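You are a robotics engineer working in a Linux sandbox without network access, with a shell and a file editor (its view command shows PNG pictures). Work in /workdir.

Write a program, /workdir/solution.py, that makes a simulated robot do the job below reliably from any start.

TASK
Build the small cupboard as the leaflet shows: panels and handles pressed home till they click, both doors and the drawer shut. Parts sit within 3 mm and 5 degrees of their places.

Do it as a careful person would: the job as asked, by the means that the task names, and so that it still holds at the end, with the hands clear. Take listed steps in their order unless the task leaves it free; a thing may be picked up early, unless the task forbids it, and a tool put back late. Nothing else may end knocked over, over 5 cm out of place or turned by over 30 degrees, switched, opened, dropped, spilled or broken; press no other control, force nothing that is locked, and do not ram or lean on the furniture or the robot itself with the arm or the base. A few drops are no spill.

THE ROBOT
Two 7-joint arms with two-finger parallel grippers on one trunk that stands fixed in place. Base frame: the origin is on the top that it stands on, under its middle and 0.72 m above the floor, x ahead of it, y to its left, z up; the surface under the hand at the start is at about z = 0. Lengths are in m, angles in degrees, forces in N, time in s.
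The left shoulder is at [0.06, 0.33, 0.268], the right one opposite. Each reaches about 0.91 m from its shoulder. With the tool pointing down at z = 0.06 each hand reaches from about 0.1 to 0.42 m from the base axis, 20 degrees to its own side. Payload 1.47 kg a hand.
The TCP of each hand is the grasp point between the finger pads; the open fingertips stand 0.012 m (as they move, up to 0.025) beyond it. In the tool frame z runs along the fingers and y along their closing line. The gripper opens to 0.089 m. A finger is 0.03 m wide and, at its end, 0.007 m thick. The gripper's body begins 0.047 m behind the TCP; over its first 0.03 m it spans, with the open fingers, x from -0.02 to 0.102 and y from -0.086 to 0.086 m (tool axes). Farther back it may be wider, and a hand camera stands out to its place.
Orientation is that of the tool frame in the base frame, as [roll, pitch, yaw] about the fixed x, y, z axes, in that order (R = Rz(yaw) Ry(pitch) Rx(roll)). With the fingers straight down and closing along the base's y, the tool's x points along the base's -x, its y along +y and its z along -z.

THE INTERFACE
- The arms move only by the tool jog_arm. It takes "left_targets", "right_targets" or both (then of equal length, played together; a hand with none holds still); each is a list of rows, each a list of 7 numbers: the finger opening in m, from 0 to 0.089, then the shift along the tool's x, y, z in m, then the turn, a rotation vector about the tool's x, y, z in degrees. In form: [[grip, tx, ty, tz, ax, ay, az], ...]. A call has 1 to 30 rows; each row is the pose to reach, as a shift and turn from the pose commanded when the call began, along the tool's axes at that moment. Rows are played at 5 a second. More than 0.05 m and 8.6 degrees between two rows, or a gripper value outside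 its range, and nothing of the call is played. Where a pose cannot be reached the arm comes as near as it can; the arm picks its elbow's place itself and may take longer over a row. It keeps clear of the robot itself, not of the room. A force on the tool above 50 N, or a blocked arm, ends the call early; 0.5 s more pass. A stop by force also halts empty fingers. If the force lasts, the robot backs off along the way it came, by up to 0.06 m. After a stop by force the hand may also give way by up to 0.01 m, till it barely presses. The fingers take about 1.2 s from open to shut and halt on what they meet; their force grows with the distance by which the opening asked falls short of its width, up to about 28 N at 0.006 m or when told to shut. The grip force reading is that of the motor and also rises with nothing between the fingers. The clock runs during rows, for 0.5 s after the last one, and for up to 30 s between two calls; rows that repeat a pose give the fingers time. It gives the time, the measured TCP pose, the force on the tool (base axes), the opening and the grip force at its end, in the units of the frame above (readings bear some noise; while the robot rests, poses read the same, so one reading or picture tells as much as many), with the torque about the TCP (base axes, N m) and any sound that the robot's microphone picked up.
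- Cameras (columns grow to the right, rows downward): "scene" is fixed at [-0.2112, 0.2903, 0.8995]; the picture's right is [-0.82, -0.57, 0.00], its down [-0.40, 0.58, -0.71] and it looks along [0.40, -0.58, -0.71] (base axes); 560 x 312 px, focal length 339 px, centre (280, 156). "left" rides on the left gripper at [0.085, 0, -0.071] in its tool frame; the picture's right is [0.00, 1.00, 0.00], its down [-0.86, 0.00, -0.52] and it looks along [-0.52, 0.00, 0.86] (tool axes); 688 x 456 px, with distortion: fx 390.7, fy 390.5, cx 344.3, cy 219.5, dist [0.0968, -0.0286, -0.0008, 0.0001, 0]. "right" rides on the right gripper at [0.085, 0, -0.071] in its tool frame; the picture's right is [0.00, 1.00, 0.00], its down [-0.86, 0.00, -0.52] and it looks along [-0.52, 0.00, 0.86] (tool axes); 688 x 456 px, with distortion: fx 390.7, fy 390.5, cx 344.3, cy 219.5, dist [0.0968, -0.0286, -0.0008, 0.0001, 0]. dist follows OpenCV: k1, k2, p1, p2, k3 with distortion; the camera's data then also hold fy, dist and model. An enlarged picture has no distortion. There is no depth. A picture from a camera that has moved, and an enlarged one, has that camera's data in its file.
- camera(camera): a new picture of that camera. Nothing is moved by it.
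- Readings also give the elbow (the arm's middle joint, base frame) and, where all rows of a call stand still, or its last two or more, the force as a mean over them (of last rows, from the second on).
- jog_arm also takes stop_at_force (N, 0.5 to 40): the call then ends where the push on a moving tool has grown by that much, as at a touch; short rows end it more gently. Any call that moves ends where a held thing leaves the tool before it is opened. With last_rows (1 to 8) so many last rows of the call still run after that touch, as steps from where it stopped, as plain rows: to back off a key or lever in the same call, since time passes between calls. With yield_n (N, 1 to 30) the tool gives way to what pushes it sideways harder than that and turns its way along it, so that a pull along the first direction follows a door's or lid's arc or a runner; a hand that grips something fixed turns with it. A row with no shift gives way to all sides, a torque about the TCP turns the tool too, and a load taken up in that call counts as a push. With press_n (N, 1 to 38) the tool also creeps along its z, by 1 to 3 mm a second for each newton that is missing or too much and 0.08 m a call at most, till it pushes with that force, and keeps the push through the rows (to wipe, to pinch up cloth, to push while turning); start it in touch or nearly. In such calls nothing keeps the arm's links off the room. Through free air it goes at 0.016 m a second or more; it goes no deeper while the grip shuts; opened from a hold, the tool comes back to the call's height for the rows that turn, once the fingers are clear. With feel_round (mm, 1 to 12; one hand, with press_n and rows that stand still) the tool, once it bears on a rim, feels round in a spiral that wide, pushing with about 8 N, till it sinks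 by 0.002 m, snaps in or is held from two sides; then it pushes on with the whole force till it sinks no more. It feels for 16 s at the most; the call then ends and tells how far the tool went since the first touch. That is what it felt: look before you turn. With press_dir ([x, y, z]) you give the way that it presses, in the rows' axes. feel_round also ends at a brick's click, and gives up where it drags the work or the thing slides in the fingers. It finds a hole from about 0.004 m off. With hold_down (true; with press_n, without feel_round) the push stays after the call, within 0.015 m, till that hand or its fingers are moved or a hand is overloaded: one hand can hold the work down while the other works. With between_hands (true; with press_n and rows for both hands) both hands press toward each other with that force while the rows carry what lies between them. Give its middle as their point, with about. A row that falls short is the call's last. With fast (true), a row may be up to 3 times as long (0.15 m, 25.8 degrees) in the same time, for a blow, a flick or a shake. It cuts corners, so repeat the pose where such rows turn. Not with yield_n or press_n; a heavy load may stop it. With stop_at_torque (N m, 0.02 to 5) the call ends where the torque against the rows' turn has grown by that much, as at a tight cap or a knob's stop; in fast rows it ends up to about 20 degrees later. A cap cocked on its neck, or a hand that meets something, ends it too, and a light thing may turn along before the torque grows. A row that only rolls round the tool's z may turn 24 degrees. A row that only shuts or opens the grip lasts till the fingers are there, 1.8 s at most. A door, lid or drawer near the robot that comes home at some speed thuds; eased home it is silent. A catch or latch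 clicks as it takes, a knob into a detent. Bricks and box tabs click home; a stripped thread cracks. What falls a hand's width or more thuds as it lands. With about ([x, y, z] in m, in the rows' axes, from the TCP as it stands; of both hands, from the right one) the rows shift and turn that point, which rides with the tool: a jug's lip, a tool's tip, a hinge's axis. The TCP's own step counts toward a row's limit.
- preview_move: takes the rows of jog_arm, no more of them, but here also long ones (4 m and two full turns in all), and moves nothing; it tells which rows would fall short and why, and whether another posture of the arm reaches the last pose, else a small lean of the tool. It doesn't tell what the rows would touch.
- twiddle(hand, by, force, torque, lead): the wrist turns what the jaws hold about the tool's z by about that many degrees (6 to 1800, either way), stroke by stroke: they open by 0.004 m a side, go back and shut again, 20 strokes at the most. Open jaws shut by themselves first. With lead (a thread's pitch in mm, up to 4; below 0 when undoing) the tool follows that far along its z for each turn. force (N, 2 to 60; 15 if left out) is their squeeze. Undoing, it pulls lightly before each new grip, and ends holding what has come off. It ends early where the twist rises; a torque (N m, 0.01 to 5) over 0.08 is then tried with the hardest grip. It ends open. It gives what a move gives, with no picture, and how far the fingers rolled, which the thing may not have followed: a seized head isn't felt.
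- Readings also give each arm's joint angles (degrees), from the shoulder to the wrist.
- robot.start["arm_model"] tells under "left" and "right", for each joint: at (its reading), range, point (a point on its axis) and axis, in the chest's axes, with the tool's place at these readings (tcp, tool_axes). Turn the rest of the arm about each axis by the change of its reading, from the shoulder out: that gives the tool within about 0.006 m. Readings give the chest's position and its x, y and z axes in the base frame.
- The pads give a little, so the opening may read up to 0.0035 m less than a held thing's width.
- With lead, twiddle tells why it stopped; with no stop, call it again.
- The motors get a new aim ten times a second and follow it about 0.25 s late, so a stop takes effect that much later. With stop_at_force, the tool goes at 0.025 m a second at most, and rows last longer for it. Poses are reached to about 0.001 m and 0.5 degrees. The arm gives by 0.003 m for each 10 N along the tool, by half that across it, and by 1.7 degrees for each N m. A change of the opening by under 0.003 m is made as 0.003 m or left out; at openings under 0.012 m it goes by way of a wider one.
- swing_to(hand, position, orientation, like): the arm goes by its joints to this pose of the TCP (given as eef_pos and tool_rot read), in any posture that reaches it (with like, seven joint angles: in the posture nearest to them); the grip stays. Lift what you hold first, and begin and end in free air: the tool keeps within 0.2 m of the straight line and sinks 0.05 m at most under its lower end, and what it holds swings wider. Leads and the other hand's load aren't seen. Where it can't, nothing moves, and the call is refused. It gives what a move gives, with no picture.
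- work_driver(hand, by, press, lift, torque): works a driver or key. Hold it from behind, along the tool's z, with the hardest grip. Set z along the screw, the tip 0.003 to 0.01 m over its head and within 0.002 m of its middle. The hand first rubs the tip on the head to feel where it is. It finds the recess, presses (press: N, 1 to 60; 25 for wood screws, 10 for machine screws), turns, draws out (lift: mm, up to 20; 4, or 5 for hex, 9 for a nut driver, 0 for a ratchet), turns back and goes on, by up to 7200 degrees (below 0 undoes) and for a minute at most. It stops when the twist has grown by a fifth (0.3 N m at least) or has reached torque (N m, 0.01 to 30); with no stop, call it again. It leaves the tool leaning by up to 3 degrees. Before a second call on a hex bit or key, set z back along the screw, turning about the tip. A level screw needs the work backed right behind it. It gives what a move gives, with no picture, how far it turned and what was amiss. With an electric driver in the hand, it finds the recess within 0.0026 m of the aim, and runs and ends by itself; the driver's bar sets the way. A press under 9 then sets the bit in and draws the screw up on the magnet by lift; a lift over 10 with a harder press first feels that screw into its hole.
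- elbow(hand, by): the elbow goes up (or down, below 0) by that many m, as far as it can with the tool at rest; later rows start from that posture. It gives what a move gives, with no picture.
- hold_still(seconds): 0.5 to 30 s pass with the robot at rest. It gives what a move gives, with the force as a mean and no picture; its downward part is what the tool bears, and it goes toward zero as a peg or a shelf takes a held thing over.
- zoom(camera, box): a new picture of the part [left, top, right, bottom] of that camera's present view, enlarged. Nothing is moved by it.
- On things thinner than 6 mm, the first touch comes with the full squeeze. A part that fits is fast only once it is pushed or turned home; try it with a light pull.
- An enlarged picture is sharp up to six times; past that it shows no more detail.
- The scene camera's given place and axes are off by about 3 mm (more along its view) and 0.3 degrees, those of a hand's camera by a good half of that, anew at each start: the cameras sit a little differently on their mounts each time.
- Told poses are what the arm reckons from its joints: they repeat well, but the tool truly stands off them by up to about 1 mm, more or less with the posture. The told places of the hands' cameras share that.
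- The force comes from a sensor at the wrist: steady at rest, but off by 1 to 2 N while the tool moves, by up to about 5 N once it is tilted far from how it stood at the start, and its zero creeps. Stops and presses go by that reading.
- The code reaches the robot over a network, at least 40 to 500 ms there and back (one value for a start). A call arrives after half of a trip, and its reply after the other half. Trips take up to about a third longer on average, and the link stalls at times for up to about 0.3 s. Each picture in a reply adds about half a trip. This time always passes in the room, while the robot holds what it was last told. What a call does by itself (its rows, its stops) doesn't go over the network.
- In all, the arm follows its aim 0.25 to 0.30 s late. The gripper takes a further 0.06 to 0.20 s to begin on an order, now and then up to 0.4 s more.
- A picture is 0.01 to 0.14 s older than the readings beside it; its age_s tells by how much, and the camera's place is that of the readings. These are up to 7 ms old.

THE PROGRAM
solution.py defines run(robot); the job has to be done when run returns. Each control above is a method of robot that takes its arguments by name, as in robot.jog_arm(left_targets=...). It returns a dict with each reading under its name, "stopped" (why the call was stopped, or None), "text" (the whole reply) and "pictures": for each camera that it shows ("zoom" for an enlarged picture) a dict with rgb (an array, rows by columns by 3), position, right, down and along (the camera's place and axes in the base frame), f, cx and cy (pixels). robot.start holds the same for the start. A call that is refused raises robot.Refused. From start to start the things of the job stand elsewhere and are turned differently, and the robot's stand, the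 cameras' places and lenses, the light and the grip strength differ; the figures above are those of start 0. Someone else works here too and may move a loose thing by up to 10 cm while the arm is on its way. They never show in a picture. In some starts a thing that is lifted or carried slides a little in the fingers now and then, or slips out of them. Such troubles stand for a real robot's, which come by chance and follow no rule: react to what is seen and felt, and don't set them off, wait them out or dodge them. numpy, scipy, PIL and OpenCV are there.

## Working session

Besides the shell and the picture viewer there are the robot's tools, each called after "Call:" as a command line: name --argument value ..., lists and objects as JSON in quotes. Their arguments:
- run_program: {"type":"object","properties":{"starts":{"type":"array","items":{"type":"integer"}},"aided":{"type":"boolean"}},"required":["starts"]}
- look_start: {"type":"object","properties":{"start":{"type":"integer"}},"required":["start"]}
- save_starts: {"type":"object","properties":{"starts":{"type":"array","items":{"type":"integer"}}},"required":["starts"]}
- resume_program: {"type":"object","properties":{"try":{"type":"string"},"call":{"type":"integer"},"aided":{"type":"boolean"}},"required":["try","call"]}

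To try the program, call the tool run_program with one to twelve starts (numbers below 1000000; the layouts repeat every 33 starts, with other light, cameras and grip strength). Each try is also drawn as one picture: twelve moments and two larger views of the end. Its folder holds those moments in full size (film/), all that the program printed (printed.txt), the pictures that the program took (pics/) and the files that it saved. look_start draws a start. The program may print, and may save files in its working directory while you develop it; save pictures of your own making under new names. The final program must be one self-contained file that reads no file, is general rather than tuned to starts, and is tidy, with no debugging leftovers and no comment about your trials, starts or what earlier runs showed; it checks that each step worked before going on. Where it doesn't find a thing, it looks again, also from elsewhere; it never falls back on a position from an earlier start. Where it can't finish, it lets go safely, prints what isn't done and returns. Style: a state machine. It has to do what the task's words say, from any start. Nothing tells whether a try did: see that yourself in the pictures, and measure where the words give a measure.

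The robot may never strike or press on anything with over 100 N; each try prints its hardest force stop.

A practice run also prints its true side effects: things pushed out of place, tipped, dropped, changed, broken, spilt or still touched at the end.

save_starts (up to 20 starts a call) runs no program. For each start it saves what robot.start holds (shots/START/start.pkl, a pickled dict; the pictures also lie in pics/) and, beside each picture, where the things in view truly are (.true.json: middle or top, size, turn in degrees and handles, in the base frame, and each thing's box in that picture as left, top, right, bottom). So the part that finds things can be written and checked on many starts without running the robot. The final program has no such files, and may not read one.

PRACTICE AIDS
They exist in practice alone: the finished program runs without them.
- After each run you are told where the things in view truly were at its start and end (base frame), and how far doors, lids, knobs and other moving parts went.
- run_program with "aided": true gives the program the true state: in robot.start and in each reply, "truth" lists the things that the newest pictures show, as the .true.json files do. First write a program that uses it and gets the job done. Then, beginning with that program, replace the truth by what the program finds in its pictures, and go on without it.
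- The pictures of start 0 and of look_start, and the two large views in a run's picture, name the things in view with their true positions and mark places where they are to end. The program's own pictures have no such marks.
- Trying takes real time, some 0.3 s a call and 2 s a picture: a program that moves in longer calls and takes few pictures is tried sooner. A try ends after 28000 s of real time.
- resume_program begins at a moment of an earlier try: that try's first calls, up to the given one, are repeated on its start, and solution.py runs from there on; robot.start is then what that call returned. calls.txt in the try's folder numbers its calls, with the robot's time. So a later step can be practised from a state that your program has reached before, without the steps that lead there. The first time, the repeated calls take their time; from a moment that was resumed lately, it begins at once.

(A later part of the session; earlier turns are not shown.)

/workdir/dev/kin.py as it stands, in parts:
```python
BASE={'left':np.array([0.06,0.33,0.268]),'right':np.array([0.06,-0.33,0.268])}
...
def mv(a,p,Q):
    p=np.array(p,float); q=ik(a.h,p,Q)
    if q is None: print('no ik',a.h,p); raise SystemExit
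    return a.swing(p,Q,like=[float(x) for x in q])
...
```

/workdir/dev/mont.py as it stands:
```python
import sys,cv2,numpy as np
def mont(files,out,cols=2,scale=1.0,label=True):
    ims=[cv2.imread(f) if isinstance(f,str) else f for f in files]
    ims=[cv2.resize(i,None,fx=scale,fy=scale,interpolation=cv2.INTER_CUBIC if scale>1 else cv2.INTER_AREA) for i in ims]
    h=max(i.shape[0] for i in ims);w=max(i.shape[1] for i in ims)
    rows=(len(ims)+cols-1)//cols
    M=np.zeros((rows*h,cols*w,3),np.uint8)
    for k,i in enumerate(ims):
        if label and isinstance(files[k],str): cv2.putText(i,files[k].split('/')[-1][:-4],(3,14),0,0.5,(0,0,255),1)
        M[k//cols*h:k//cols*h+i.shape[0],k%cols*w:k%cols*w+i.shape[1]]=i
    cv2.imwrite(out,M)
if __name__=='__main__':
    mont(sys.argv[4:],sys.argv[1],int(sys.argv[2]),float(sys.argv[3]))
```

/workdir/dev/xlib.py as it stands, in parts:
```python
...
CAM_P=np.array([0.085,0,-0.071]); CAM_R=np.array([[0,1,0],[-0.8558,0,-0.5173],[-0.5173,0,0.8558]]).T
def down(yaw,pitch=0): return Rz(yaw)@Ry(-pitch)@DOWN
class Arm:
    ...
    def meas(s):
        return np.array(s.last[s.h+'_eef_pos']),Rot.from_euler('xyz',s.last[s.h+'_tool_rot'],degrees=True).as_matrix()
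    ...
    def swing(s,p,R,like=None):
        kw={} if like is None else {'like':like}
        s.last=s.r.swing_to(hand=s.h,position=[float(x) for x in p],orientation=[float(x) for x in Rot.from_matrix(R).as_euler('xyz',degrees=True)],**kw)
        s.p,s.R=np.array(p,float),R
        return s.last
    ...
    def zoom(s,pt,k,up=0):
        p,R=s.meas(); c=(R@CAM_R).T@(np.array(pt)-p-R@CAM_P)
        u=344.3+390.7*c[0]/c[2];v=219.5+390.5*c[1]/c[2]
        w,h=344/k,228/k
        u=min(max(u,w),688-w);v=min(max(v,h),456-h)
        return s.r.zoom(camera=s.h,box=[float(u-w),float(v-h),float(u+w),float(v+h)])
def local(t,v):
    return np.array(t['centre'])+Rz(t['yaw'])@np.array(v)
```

```bash
cd /workdir/runs/007_start7/; cut -c1-230 printed.txt | head -24; sed -n 38,58p calls.txt; cd pics; ls *.png | tr '\n' ' '; python3 /workdir/dev/mont.py /workdir/dev/m.png 5 0.52 $(ls *.png | grep -v ^000)
```

```text
[ 0.33       -0.02392208  0.301059  ]
tall back panel
 15.8 [0.4727, 0.3219, 0.1044] [-179.9, 0.0, 83.0] F [0.2, 0.0, 0.3] T [-0.01, 0.02, 0.01] w 0.0343  
 17.7 [0.4728, 0.3219, 0.1043] [180.0, 0.0, 83.0] F [0.59, -0.08, 0.01] T [0.02, 0.05, 0.0] w 0.01  
 19.6 [0.4726, 0.3219, 0.1237] [-179.9, 0.0, 83.0] F [0.3, -0.2, -1.0] T [0.03, 0.04, 0.0] w 0.01  
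 21.7 [0.4727, 0.3216, 0.2741] [-179.9, 0.0, 83.0] F [0.19, 0.12, -0.24] T [-0.04, 0.05, 0.01] w 0.01  
 23.6 [0.3293, 0.12, 0.2999] [-179.8, 0.1, -0.1] F [0.5, 0.4, -0.9] T [-0.07, 0.07, 0.0] w 0.01  
 32.8 [0.473, 0.3223, 0.1041] [-180.0, 0.1, 83.2] F [0.2, 0.7, -0.4] T [-0.09, 0.01, 0.0] w 0.01  
 34.4 [0.473, 0.3223, 0.1041] [-180.0, 0.1, 83.2] F [0.1, 0.61, 0.15] T [-0.08, 0.02, 0.01] w 0.0351  
tall side panel
 40.5 [0.4109, 0.266, 0.104] [-180.0, 0.1, 83.2] F [0.1, 0.2, 0.4] T [-0.04, 0.01, 0.0] w 0.0351  
 42.6 [0.4108, 0.266, 0.104] [179.9, 0.1, 83.2] F [0.16, 0.32, 0.32] T [-0.06, -0.01, 0.01] w 0.01  
 44.4 [0.411, 0.2657, 0.1245] [179.9, 0.1, 83.2] F [0.0, -0.1, -0.6] T [0.02, -0.01, 0.01] w 0.01  
 46.5 [0.4107, 0.2657, 0.2743] [-180.0, 0.1, 83.2] F [0.2, 0.13, -0.17] T [0.0, 0.06, 0.01] w 0.01  
 48.7 [0.3299, 0.1195, 0.3004] [-179.9, 0.0, 0.1] F [0.1, 0.0, -0.4] T [0.01, 0.01, 0.01] w 0.01  
STOP stopped in row 2 (left hand): the force on the tool changed by as much as was asked; the commanded pose now lies on the row's line, as far along as the tool got
 57.5 [0.4112, 0.266, 0.1103] [179.9, -0.1, 83.2] F [-0.3, -0.1, 1.2] T [0.03, 0.08, 0.01] w 0.01 stopped in row 2 (left hand): the force on the tool changed by as much as was asked; the commanded pose now lies on the row's line, 
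 59.1 [0.4112, 0.266, 0.1103] [179.9, -0.1, 83.2] F [0.27, 0.01, 0.45] T [0.02, 0.06, 0.01] w 0.0348  
right small pink door
 65.1 [0.3566, 0.2734, 0.103] [180.0, -0.1, 83.2] F [0.5, 0.0, 0.1] T [0.0, 0.07, 0.01] w 0.0351  
 66.9 [0.3565, 0.2734, 0.1029] [180.0, -0.1, 83.2] F [0.25, 0.06, 0.06] T [-0.03, 0.03, 0.01] w 0.01  
 68.8 [0.3573, 0.2732, 0.1225] [179.9, -0.1, 83.2] F [0.8, 0.1, -1.0] T [-0.01, 0.11, 0.01] w 0.01  
 70.9 [0.3568, 0.2725, 0.2721] [180.0, -0.1, 83.2] F [-0.29, -0.05, -0.17] T [0.02, -0.01, 0.01] w 0.01  
 73.1 [0.3304, 0.1196, 0.3001] [179.9, 0.3, 0.1] F [0.1, 0.2, -0.8] T [-0.04, 0.01, 0.01] w 0.01  
38 60.8 s jog_arm
39 61.9 s swing_to
40 63.6 s jog_arm
41 65.1 s jog_arm
42 66.9 s jog_arm
43 68.8 s jog_arm
44 70.9 s jog_arm
45 71.0 s camera
46 73.1 s swing_to
47 73.2 s zoom
48 73.4 s zoom
49 73.6 s zoom
50 75.8 s swing_to
51 76.0 s zoom
52 77.4 s swing_to
53 79.1 s jog_arm
54 81.2 s jog_arm
55 83.0 s jog_arm
56 84.7 s jog_arm
57 85.9 s swing_to
58 87.8 s jog_arm
000_left.png 000_right.png 000_scene.png 012_left.png 015_zoom.png 016_zoom.png 017_zoom.png 019_zoom.png 035_left.png 037_zoom.png 038_zoom.png 039_zoom.png 042_zoom.png 057_left.png 059_zoom.png 060_zoom.png 061_zoom.png 064_zoom.png 079_left.png 081_zoom.png 082_zoom.png 083_zoom.png 086_zoom.png 101_left.png 103_zoom.png 104_zoom.png 105_zoom.png 108_zoom.png 
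```

View /workdir/dev/m.png

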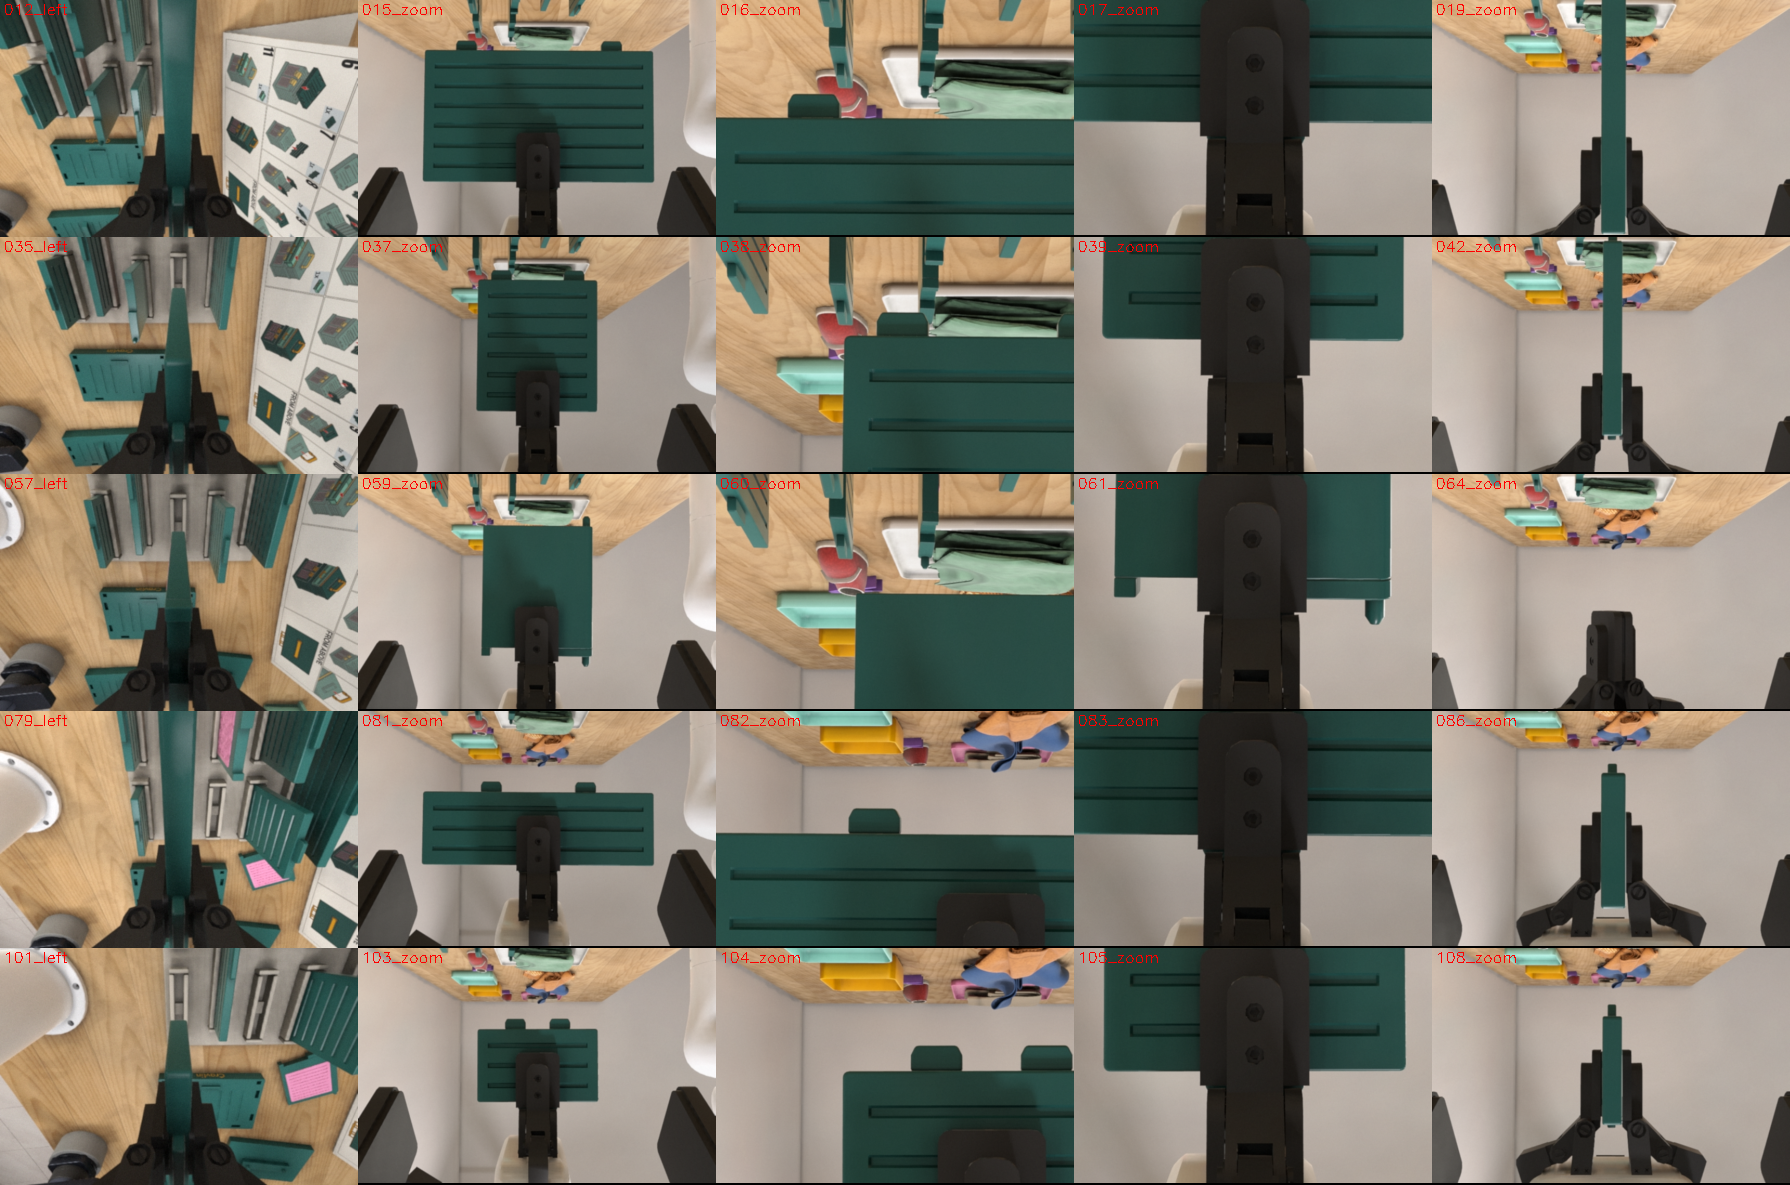

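```bash
cd /workdir
cat > dev/rect.py <<'E'
import json,cv2,numpy as np
def load(f):
    c=json.load(open(f+'.json'));c={k:(np.array(v) if isinstance(v,list) else v) for k,v in c.items()};c['rgb']=cv2.imread(f+'.png')[:,:,::-1].copy();return c
def proj(c,P):
    d=P-c['position'];z=d@c['along'];x=d@c['right']/z;y=d@c['down']/z
    if 'dist' in c:
        k1,k2,p1,p2,k3=c['dist'];r=x*x+y*y;s=1+k1*r+k2*r*r
        x,y=x*s+2*p1*x*y+p2*(r+2*x*x),y*s+p1*(r+2*y*y)+2*p2*x*y
    return np.stack([c['cx']+c['f']*x-0.5,c['cy']+c.get('fy',c['f'])*y-0.5],-1)
def rect(c,o,u,v,ur,vr,res=0.2,grid=10):
    a=np.arange(ur[0],ur[1],res);b=np.arange(vr[1],vr[0],-res)
    P=np.array(o)+a[None,:,None]*np.array(u)/1000+b[:,None,None]*np.array(v)/1000
    m=proj(c,P).astype(np.float32)
    im=cv2.remap(c['rgb'][:,:,::-1],m[...,0],m[...,1],cv2.INTER_CUBIC)
    raw=im.copy()
    if grid:
        ov=im.copy()
        for x in np.arange(np.ceil(ur[0]/grid)*grid,ur[1],grid):
            X=int(round((x-ur[0])/res));cv2.line(ov,(X,0),(X,im.shape[0]),(255,255,255),1);cv2.putText(im,'%d'%x,(X+1,10),0,0.35,(0,0,255),1)
        for y in np.arange(np.ceil(vr[0]/grid)*grid,vr[1],grid):
            Y=int(round((vr[1]-y)/res));cv2.line(ov,(0,Y),(im.shape[1],Y),(255,255,255),1);cv2.putText(im,'%d'%y,(0,Y-1),0,0.35,(0,0,255),1)
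        im=cv2.addWeighted(im,0.8,ov,0.2,0)
    return im,raw,a,b
def teal(raw):
    f=raw.astype(float)+4;return (f[...,1]-f[...,2])/(f[...,1]+f[...,2])
def runs(mask,a):
    d=np.diff(mask.astype(int));return [round(float((a[i]+a[i+1])/2),1) for i in np.nonzero(d)[0]]
E
cat > dev/meas1.py <<'E'
import sys; sys.path.insert(0,'dev')
from rect import *
D='runs/007_start7/pics/'
o=np.array([0.33,0.115,0.30])
for n,name in [('015','tallback'),('037','tallside'),('059','door'),('081','lowback'),('103','lowside')]:
    c=load(D+n+'_zoom')
    im,raw,a,b=rect(c,o,[1,0,0],[0,0,1],(-100,100),(-110,30),0.1)
    m=cv2.GaussianBlur(teal(raw),(0,0),2)>0.12
    m&=raw[...,1]<130
    print(name)
    for x in (-35,-25,25,35,39,55,-55,80,-80):
        print('  x',x,runs(m[:,np.argmin(abs(a-x))],b))
    H=96 if 'low' not in name else 51
    for z in (15,10,0,-30,-H+12,-H+6,-H+4,-H+2,-H+1): print('  z',z,runs(m[np.argmin(abs(b-z))],a))
ims=[]
for n,ur,vr in [('061',(-48,48),(-5,30)),('082',(15,60),(-55,-35))]:
    ims.append(rect(load(D+n+'_zoom'),o+[0,0.003,0],[1,0,0],[0,0,1],ur,vr,0.07,5)[0])
from mont import mont
mont(ims,'dev/m.png',1)
c=load('runs/004_start4/pics/024_zoom')
for nm,n,o,yaw in [('plinth','024',[0.243,0.127,0.022],-90),('shelf','038',[0.222,-0.109,0.022],-81)]:
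    c=load(f'runs/004_start4/pics/{n}_zoom');t=np.radians(yaw)
    im,raw,a,b=rect(c,o,[np.cos(t),np.sin(t),0],[-np.sin(t),np.cos(t),0],(-100,100),(-70,70),0.125)
    cv2.imwrite(f'dev/r_{nm}.png',im)
E
python3 dev/meas1.py
```

```text
tallback
  x -35 [8.9, -88.2]
  x -25 [8.9, -88.3]
  x 25 [8.9, -88.4]
  x 35 [9.0, -88.9]
  x 39 [9.0, -88.6]
  x 55 [9.2, -95.8]
  x -55 [9.2, -95.4]
  x 80 [8.9, -88.7]
  x -80 [9.4, -88.1]
  z 15 []
  z 10 []
  z 0 [-85.8, -16.4, 16.5, 85.2]
  z -30 [-86.0, 85.1]
  z -84 [-86.2, 84.8]
  z -90 [-62.2, -48.1, 46.9, 60.8]
  z -92 [-62.3, -48.1, 46.9, 61.1]
  z -94 [-62.1, -48.8, 47.5, 60.9]
  z -95 [-61.4, -49.7, 48.0, 60.5]
tallside
  x -35 [3.7, -94.0]
  x -25 [3.6, -101.9]
  x 25 [3.2, -101.6]
  x 35 [3.2, -95.0]
  x 39 [3.2, -94.4]
  x 55 [-86.6, -86.9]
  x -55 []
  x 80 []
  x -80 []
  z 15 []
  z 10 []
  z 0 [-43.5, -16.0, 16.7, 45.4]
  z -30 [-43.7, 45.1]
  z -84 [-43.9, 45.3]
  z -90 [-43.9, 44.6]
  z -92 [-43.9, 44.7]
  z -94 [-34.9, 43.8]
  z -95 [-34.0, -19.6, 20.3, 34.9]
door
  x -35 [17.0, -93.5]
  x -25 [9.8, -87.0]
  x 25 [3.4, -87.2]
  x 35 [3.6, -87.5]
  x 39 [9.3, -87.5]
  x 55 []
  x -55 []
  x 80 []
  x -80 []
  z 15 [-37.5, -33.2]
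  z 10 [-38.1, -32.0]
  z 0 [-39.6, -15.4, 17.5, 41.6]
  z -30 [-40.0, 41.2]
  z -84 [-40.4, 41.3]
  z -90 [-38.4, -34.4]
  z -92 [-38.4, -34.3]
  z -94 [-36.3, -35.9]
  z -95 []
lowback
  x -35 [9.4, -51.3]
  x -25 [9.4, -43.8]
  x 25 [9.1, -43.9]
  x 35 [9.1, -51.8]
  x 39 [9.2, -51.8]
  x 55 [9.4, -44.2, -86.7, -86.9]
  x -55 [9.6, -43.6]
  x 80 [9.1, -44.4]
  x -80 [9.9, -43.4]
  z 15 []
  z 10 []
  z 0 [-85.4, -16.6, 16.4, 85.9]
  z -30 [-85.6, 85.8]
  z -39 [-85.7, 85.7]
  z -45 [-42.2, -28.4, 28.2, 42.0]
  z -47 [-42.5, -28.3, 28.0, 42.3]
  z -49 [-42.5, -28.2, 28.0, 42.4]
  z -50 [-42.1, -28.6, 28.5, 42.1]
lowside
  x -35 [8.8, -44.1]
  x -25 [8.8, -44.1]
  x 25 [9.2, -43.8]
  x 35 [9.3, -43.8]
  x 39 [9.4, -43.8]
  x 55 []
  x -55 []
  x 80 []
  x -80 []
  z 15 []
  z 10 []
  z 0 [-44.0, -16.1, 16.8, 44.7]
  z -30 [-44.0, 44.8]
  z -39 [-43.9, 44.9]
  z -45 [-23.0, -9.2, 10.1, 23.9]
  z -47 [-23.2, -9.1, 10.1, 24.1]
  z -49 [-23.3, -9.0, 10.2, 24.1]
  z -50 [-23.0, -9.4, 10.6, 23.7]
```

View /workdir/dev/m.png

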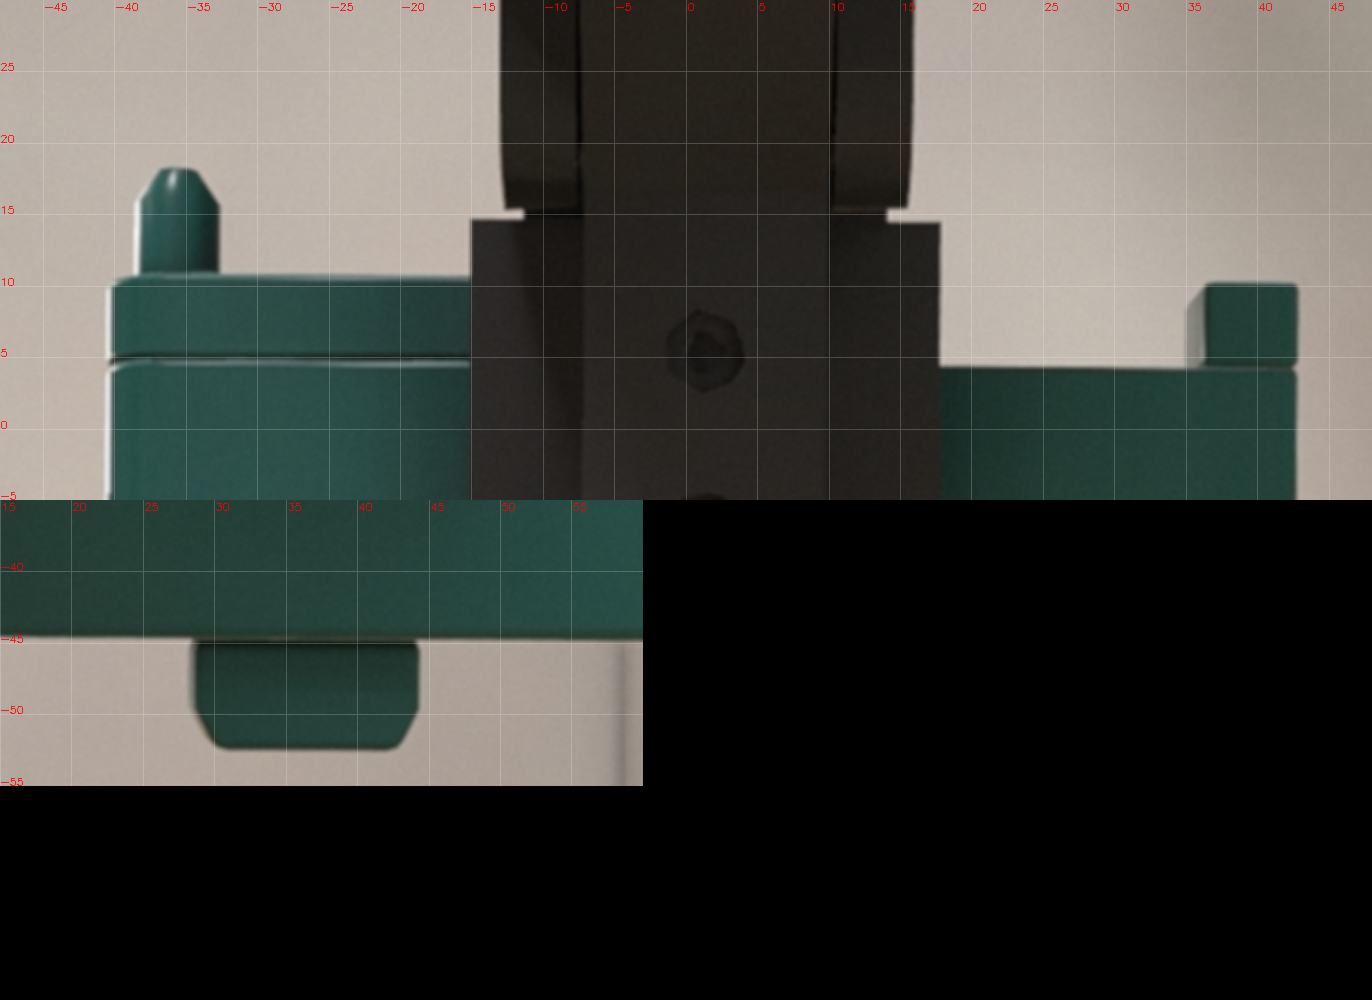

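```bash
cd /workdir; cat > dev/meas2.py <<'E'
import sys; sys.path.insert(0,'dev')
from rect import *
def edges(g,a,thr):
    d=np.gradient(g);m=np.abs(d);out=[]
    for i in range(2,len(m)-2):
        if m[i]>thr and m[i]==m[max(0,i-5):i+6].max(): out.append('%.2f%s'%(a[i],'+' if d[i]>0 else '-'))
    return ' '.join(out)
for nm,n,o,yaw in [('plinth','024',[0.243,0.127,0.022],-90),('plinth','032',[0.243,0.127,0.022],-90),('shelf','038',[0.222,-0.109,0.022],-81),('shelf','041',[0.222,-0.109,0.022],-81)]:
    c=load(f'runs/004_start4/pics/{n}_zoom');t=np.radians(yaw)
    im,raw,a,b=rect(c,o,[np.cos(t),np.sin(t),0],[-np.sin(t),np.cos(t),0],(-100,100),(-70,70),0.1)
    g=cv2.GaussianBlur(raw[...,1].astype(float),(0,0),1.5); r=cv2.GaussianBlur(teal(raw),(0,0),1.5)
    print(nm,n)
    for y in ((52,28,-28,-53) if nm=='plinth' else (52,28,-8)):
        i=np.argmin(abs(b-y));print(' y',y,'outline',edges(r[i-10:i+10].mean(0),a,0.02),'|',edges(g[i-10:i+10].mean(0),a,2.5))
    for x in ((-82,82,-55,55,0) if nm=='plinth' else (-82,82,-36,36,0)):
        i=np.argmin(abs(a-x));print(' x',x,'outline',edges(r[:,i-10:i+10].mean(1),b,0.02),'|',edges(g[:,i-10:i+10].mean(1),b,2.5))
E
python3 dev/meas2.py; python3 dev/mont.py dev/m.png 2 0.55 dev/r_plinth.png dev/r_shelf.png
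```

```text
plinth 024
 y 52 outline -89.70+ -64.80+ -47.90- 45.90+ 62.90- 87.50- | -89.80- -89.20+ -65.00- -47.80+ 45.90- 63.00+ 87.70+
 y 28 outline -89.90+ -85.40+ -82.50- -57.80- -55.20+ -38.60+ -35.40+ -20.90+ -20.20- -17.60+ 15.30- 17.80+ 18.60- 33.10- 36.40- 52.40+ 55.20+ 56.10- 77.20- 80.00+ 82.90- 87.30- | -90.10- -89.30+ -85.50- -82.30+ -79.30+ -58.50- -57.70+ -55.30- -54.60+ -38.70- -38.00+ -35.50- -34.80+ -20.90- -20.10+ -17.70- -17.00+ 14.70- 15.40+ 17.80- 18.60+ 32.50- 33.20+ 35.50- 36.40+ 52.30- 52.90+ 55.10- 56.10+ 76.80- 79.90- 83.00+ 86.80- 87.60+
 y -28 outline -90.30+ -85.80+ -83.00- -80.00+ -58.90+ -58.00- -55.60+ -39.10+ -38.30- -35.30- -20.60- -18.10+ 14.40+ 17.50+ 18.10- 32.20+ 35.30+ 52.40- 55.00+ 78.40+ 79.60+ 82.40- 87.00- | -90.40- -86.00- -82.80+ -79.60+ -58.90- -57.90+ -55.70- -55.10+ -39.20- -38.20+ -35.90- -35.20+ -21.30- -20.60+ -18.10- -17.40+ 14.40- 15.00+ 17.30- 18.20+ 32.10- 32.80+ 35.20- 35.90+ 51.90- 52.50+ 54.90- 55.70+ 76.30- 78.20- 82.60+ 86.30- 87.10+
 y -53 outline -90.50+ -84.60+ -81.70- -78.00+ 76.90+ 77.80+ 80.80- 86.80- | -90.60- -84.70- -81.60+ -77.40+ 73.80- 75.60- 76.70- 81.00+ 86.20- 87.00+
 x -82 outline 57.90+ 35.10+ 33.70- 18.10- -20.40+ -35.70+ -37.30- -50.00+ -57.10- -60.20- | 58.00- 57.30+ 35.30- 33.60+ 18.00+ -20.30- -37.40+ -50.00- -57.20+ -59.40+ -60.40+
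 x 82 outline 56.50+ 33.90+ 17.10- -21.60+ -37.60- -38.40- -61.20- | 56.70- 34.00- 16.90+ -21.40- -38.50+ -60.70- -61.30+
 x -55 outline 57.70+ 53.20+ 51.30- 34.20+ 33.50- -36.80- -60.40- | 57.90- 57.10+ 53.30- 51.20+ 47.10+ 34.40- 33.40+ -36.90+ -60.50+
 x 55 outline 56.70+ 52.40+ 50.40- 46.80+ 33.40+ -37.50- -61.00- | 56.70- 52.50- 50.20+ 46.20+ 33.50- -37.60+ -60.50- -61.20+
 x 0 outline 57.10+ -45.40+ -60.70- | 57.10- -45.90+ -49.40- -60.80+
plinth 032
 y 52 outline -89.20+ -64.70+ -47.70- 62.70- 87.10- | -89.40- -64.70- -47.70+ 46.00- 62.80+ 87.30+
 y 28 outline -89.40+ -85.10+ -79.00- -58.20+ -57.30- -54.40- -38.50+ -37.70- -34.70- -20.70+ -17.50+ -16.90- 14.80+ 15.40- 17.90+ 18.50- 33.10- 35.50+ 36.30- 52.70- 55.10+ 55.90- 76.70+ 79.20+ 82.70- 87.00- | -89.50- -85.20- -79.00+ -58.30- -57.20+ -55.00- -54.30+ -38.60- -37.60+ -35.30- -34.60+ -20.80- -20.00+ -17.60- -16.90+ 14.70- 15.40+ 17.80- 18.60+ 32.50- 33.10+ 35.40- 36.40+ 52.20- 52.80+ 55.00- 56.00+ 76.60- 82.80+ 87.20+
 y -28 outline -89.80+ -85.50+ -81.90- -79.30- -58.60+ -57.60- -55.20+ -38.80+ -38.00- -35.00- -20.40- -17.80+ 14.50+ 17.50+ 18.30- 32.80- 35.30+ 36.00- 52.40- 54.80+ 55.80- 76.40+ 82.50- 86.90- | -90.00- -85.60- -81.80+ -79.30+ -58.70- -57.60+ -54.70+ -38.90- -38.00+ -35.00+ -21.00- -20.30+ -17.80- -17.20+ 14.50- 17.50- 18.30+ 32.20- 32.80+ 35.20- 36.10+ 51.90- 52.50+ 54.80- 55.80+ 76.40- 82.60+ 87.00+
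 y -53 outline -90.00+ -84.10+ -77.00- 73.90+ 80.90- 86.80- | -90.10- -84.20- -77.00+ 73.80- 81.00+ 86.90+
 x -82 outline 56.60+ 34.40+ 33.60- 17.90- -20.60+ -26.00+ -30.60- -37.50- -50.70+ -53.20+ -54.20+ -57.30- -61.00- | 56.80- 34.60- 17.70+ -20.60- -37.60+ -50.20- -57.30+ -60.70- -67.30+ -68.00+
 x 82 outline 55.30+ 33.20+ 32.40- 16.60- -21.80+ -38.60- -60.70- -61.40+ -62.20- | 55.50- 33.30- 16.40+ -21.70- -38.70+ -60.70+ -61.30- -65.50+
 x -55 outline 56.50+ 52.40+ 51.60- 47.40+ 46.60- 33.60+ -61.30- -68.80- | 56.80- 52.60- 46.50+ 33.70- 32.10+ -61.00- -68.70-
 x 55 outline 55.60+ 51.60+ 50.80- 45.70- -60.50- -61.30+ -62.00- | 55.90- 51.70- 45.60+ 32.90- -37.80+ -60.50+ -61.30- -69.20+
 x 0 outline 56.00+ -46.70+ -48.60- -61.70- -64.70- | 56.30- -46.60- -48.60+ -49.70+ -61.30- -65.00+ -66.60-
shelf 038
 y 52 outline -92.00+ -46.40+ -44.90- 26.60- 27.80+ 29.10+ 41.30+ 43.20- 88.50- | -92.20- -91.50+ -46.70- -29.40+ 25.90- 43.30+
 y 28 outline -92.00+ -60.10+ -59.50- -39.90+ -39.30- -21.80+ 14.50+ 33.20- 52.70+ 53.30- 55.80+ 88.50- | -92.30- -91.60+ -60.20- -59.30+ -56.90- -56.20+ -40.00- -39.20+ -36.80- -36.10+ -21.90- -21.10+ -8.10+ 4.60- 14.40- 15.10+ 32.50- 33.20+ 52.70- 53.30+
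 y -8 outline -92.10+ -60.30+ -59.60- -40.00+ -39.40- -36.80+ -36.20- -21.90+ -21.30- 14.40+ 15.00- 17.60+ 18.20- 32.60+ 35.70+ 36.40- 53.30- 55.80+ 56.60- 88.50- | -92.40- -60.30- -59.40+ -57.00- -56.40+ -40.10- -39.30+ -36.90- -36.20+ -22.00- -21.20+ -18.70- -18.00+ 4.10- 14.30- 15.10+ 17.50- 18.30+ 32.50- 33.20+ 35.50- 36.50+ 52.60- 53.30+ 55.70- 56.70+ 88.00-
 x -82 outline 59.20+ 24.80+ 24.10- -26.40- -60.80- -67.80+ | 59.50- 58.70+ 25.10- 7.70+ -9.20- -26.60+ -61.10+ -67.70-
 x 82 outline 68.50- 58.90+ 24.70+ 23.70+ 13.40+ 11.80- 7.60- -9.70+ -15.20+ -26.70- -61.20- | 68.30+ 59.20- 24.80- 7.50+ -9.60- -26.90+ -60.70- -61.40+
 x -36 outline 59.20+ 54.50+ 52.70- -61.00- | 59.30- 58.60+ 54.70- 52.50+ 48.40+ 35.40- -61.30+
 x 36 outline 59.00+ 54.50+ 52.40- 49.00+ 48.40- -37.10- -61.10- | 54.60- 48.30+ -36.30- -37.20+ -60.60- -61.30+
 x 0 outline 59.00+ -61.00- | 59.20- 40.90+ -32.30- -40.70+ -61.30+
shelf 041
 y 52 outline -90.60+ 87.40- | -91.00- -45.90- -28.80+ 26.00- 87.70+
 y 28 outline -90.70+ -59.30+ -58.60- -39.40+ -36.20+ -35.60- -21.40+ -17.50- 87.50- | -91.00- -59.40- -58.50+ -56.20- -55.40+ -39.40- -38.60+ -36.30- -35.50+ -21.50- -20.70+ -18.40- -17.50+ -5.80+ 6.10- 14.40- 17.50- 18.50+ 35.30- 36.50+ 56.40+ 87.80+
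 y -8 outline -90.90+ -58.70- -56.30+ -39.40+ -38.80- -36.20+ -21.40+ -5.90- 17.60+ 18.30- 87.60- | -91.30- -59.50- -58.60+ -56.30- -55.60+ -39.50- -38.70+ -36.30- -35.50+ -21.50- -20.80+ -18.40- -17.60+ -5.80+ 6.10- 17.50- 18.40+ 35.30- 36.50+ 55.20- 56.50+ 87.80+
 x -82 outline 55.70+ 22.50+ 21.70- 16.40- 12.80- 6.00- -11.20+ -12.50+ -18.70+ -19.40- -28.00- | 57.40+ 56.20- 22.90- 5.70+ -11.00- -28.10+ -62.00-
 x 82 outline 55.00+ 22.00+ 21.10- 6.40+ 5.50- -11.70+ -12.50- -28.40- | 22.20- 5.20+ -11.50- -28.60+ -63.10- -68.00+
 x -36 outline 55.50+ 51.60+ 50.70- 47.30+ 46.30- | 56.00- 51.90- 45.90+ -61.40+ -62.70-
 x 36 outline 55.20+ 51.20+ 50.30- 46.00- | 55.80- 51.60- 45.50+ -62.40-
 x 0 outline 55.40+ -42.10- | -42.10+ -62.30-
```

View /workdir/dev/m.png

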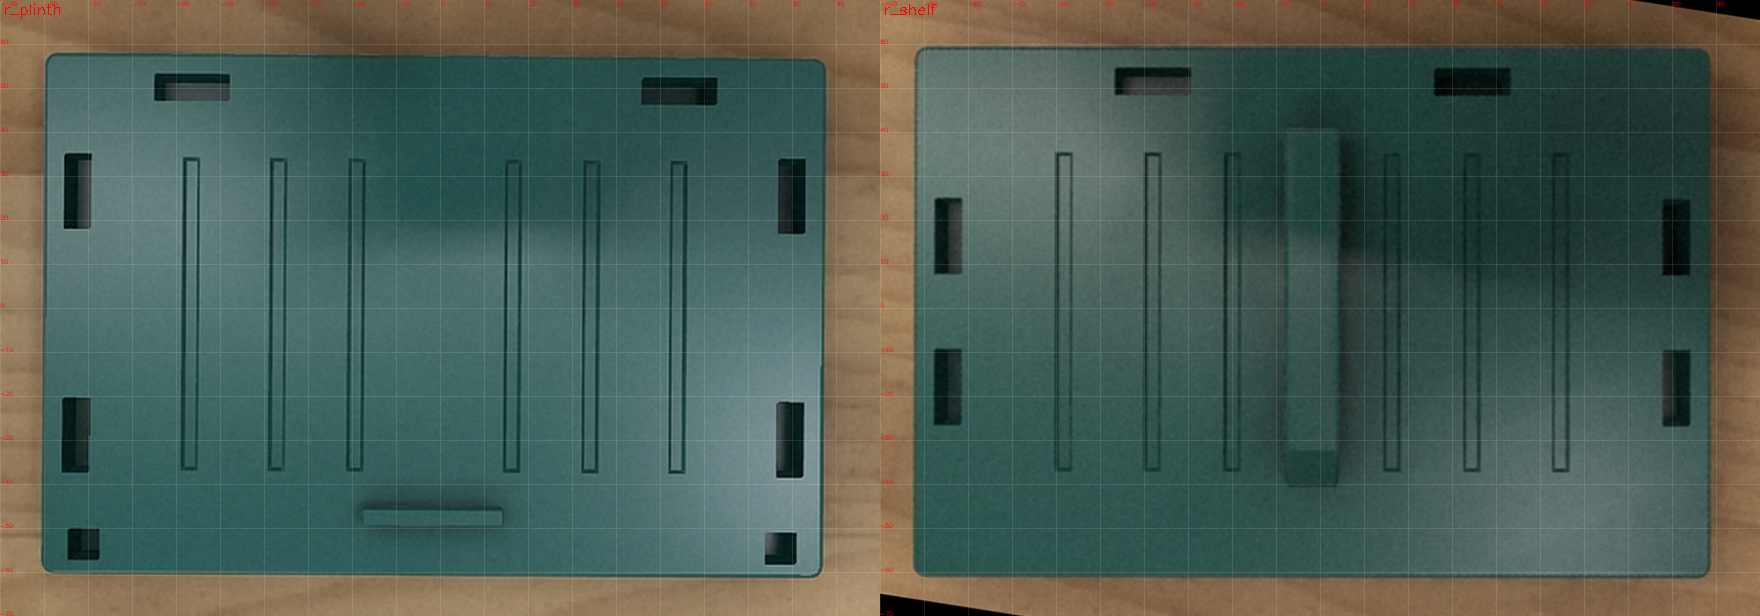

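```bash
cd /workdir
cat > dev/x5.py <<'E'
def zbox(a,pts,margin=12):
    p,R=a.meas(); c=(np.array(pts)-p-R@CAM_P)@(R@CAM_R)
    x=c[:,0]/c[:,2];y=c[:,1]/c[:,2];r=x*x+y*y;s=1+0.0968*r-0.0286*r*r
    u=344.3+390.7*x*s;v=219.5+390.5*y*s
    return a.r.zoom(camera=a.h,box=[float(max(0,u.min()-margin)),float(max(0,v.min()-margin)),float(min(688,u.max()+margin)),float(min(456,v.max()+margin))])
def corners(t):
    return [local(t,np.array(t['size'])*[i,j,k]/2) for i in(-1,1) for j in(-1,1) for k in(-1,1)]
def run(robot):
    T=robot.start['truth']
    by={}
    for t in T: by.setdefault(t['name'],[]).append(t)
    L,R=Arm(robot,'left'),Arm(robot,'right')
    log=[]
    def orbit(a,t,z,yaws):
        c=np.array(t['centre'][:2]+[z]); b=np.degrees(np.arctan2(*(c-BASE[a.h])[1::-1]))+180
        for y in yaws:
            mv(a,c,down(b+y)); p=zbox(a,corners(t))['pictures']['zoom']; log.append((a.h,t,p,a.meas()))
    mv(R,[0.3,-0.45,0.3],down(180))
    mv(L,[0.35,0.3,0.3],down(180))
    orbit(L,by['small cupboard plinth'][0],0.17,(-135,-45,45,135))
    mv(L,[0.35,0.3,0.3],down(180))
    for t in [by['tall back panel'][0],by['tall side panel'][1],by['right small pink door'][0],by['left small pink door'][0],by['low back panel'][0],by['low side panel'][1]]:
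        for y in (83,173,-97):
            mv(L,t['centre'][:2]+[0.22],down(y)); p=zbox(L,corners(t))['pictures']['zoom']; log.append(('left',t,p,L.meas()))
    mv(L,[0.35,0.4,0.35],down(180))
    orbit(R,by['small cupboard plinth'][0],0.2,(-135,-45,45,135))
    orbit(R,by['small cupboard shelf'][0],0.17,(-120,0,120))
    orbit(R,by['small cupboard top'][0],0.17,(-135,-45,45,135))
    orbit(R,by['door handle'][0],0.13,(-120,0,120))
    mv(R,[0.4,-0.4,0.3],down(180))
    orbit(R,by['small drawer'][0],0.2,(-135,-45,45,135))
    t=by['carrying handle'][0]
    for y in (180,120,240):
        mv(R,[0.24,-0.338,0.14],down(y)); p=R.zoom(t['centre'],3.5)['pictures']['zoom']; log.append(('right',t,p,R.meas()))
    pickle.dump(log,open('log.pkl','wb'))
E
cat dev/xlib.py dev/kin.py dev/x5.py > solution.py
```

```text
(no output)
```

Call:
run_program --starts '[7]' --aided true

```text
start 7: the program ran to its end; ended at 163 s after 91 calls; force stops 0; side effects: none; picture: runs/008_start7/film.png
truly, at the start (base frame, m): small cupboard plinth middle [0.279, 0.104, 0.014], turned 173.0 degrees; left small pink door middle [0.371, 0.396, 0.065], turned -97.0 degrees; right small pink door middle [0.357, 0.273, 0.065], turned -97.0 degrees; small drawer middle [0.586, -0.331, 0.027], turned 84.0 degrees; tall back panel middle [0.473, 0.322, 0.066], turned -97.0 degrees; tall side panel middle [0.426, 0.39, 0.066], turned 173.0 degrees; tall side panel middle [0.411, 0.266, 0.066], turned 173.0 degrees; door handle middle [0.467, -0.264, 0.009], turned -69.0 degrees; door handle middle [0.371, -0.429, 0.009], turned -155.0 degrees; small cupboard shelf middle [0.174, -0.118, 0.015], turned 175.0 degrees; low back panel middle [0.309, 0.341, 0.044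], turned -97.0 degrees; low side panel middle [0.262, 0.409, 0.044], turned 173.0 degrees; low side panel middle [0.247, 0.286, 0.044], turned 173.0 degrees; small cupboard top middle [0.392, -0.09, 0.016], turned -15.0 degrees; carrying handle middle [0.197, -0.338, 0.008], turned 115.0 degrees; packing insert middle [0.364, 0.334, 0.014], turned -97.0 degrees
truly, at the end (base frame, m): small cupboard plinth middle [0.279, 0.104, 0.014], turned 173.0 degrees; left small pink door middle [0.371, 0.396, 0.065], turned -97.0 degrees; right small pink door middle [0.357, 0.273, 0.065], turned -97.0 degrees; small drawer middle [0.586, -0.331, 0.027], turned 84.0 degrees; tall back panel middle [0.473, 0.322, 0.066], turned -97.0 degrees; tall side panel middle [0.426, 0.39, 0.066], turned 173.0 degrees; tall side panel middle [0.411, 0.266, 0.066], turned 173.0 degrees; door handle middle [0.467, -0.264, 0.009], turned -69.0 degrees; door handle middle [0.371, -0.429, 0.009], turned -155.0 degrees; small cupboard shelf middle [0.174, -0.118, 0.015], turned 175.0 degrees; low back panel middle [0.309, 0.341, 0.044], turned -97.0 degrees; low side panel middle [0.262, 0.409, 0.044], turned 173.0 degrees; low side panel middle [0.247, 0.286, 0.044], turned 173.0 degrees; small cupboard top middle [0.392, -0.09, 0.016], turned -15.0 degrees; carrying handle middle [0.197, -0.338, 0.008], turned 115.0 degrees; packing insert middle [0.364, 0.334, 0.014], turned -97.0 degrees
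```

```bash
cd /workdir; ls runs/008_start7; cat > dev/showlog.py <<'E'
import sys,pickle; sys.path.insert(0,'dev')
from mont import mont
log=pickle.load(open(sys.argv[1],'rb'))
idx=[int(a) for a in sys.argv[4:]] or range(len(log))
mont([log[i][2]['rgb'][:,:,::-1].copy() for i in idx],'dev/m.png',int(sys.argv[2]),float(sys.argv[3]))
print(len(log))
E
python3 dev/showlog.py runs/008_start7/log.pkl 5 0.5 0 1 4 5 6 8 11 13 17 20 26 27 29 30 33 34 36 37 40 41
```

```text
calls.txt
film
film.png
log.pkl
pics
printed.txt
solution.py
43
```

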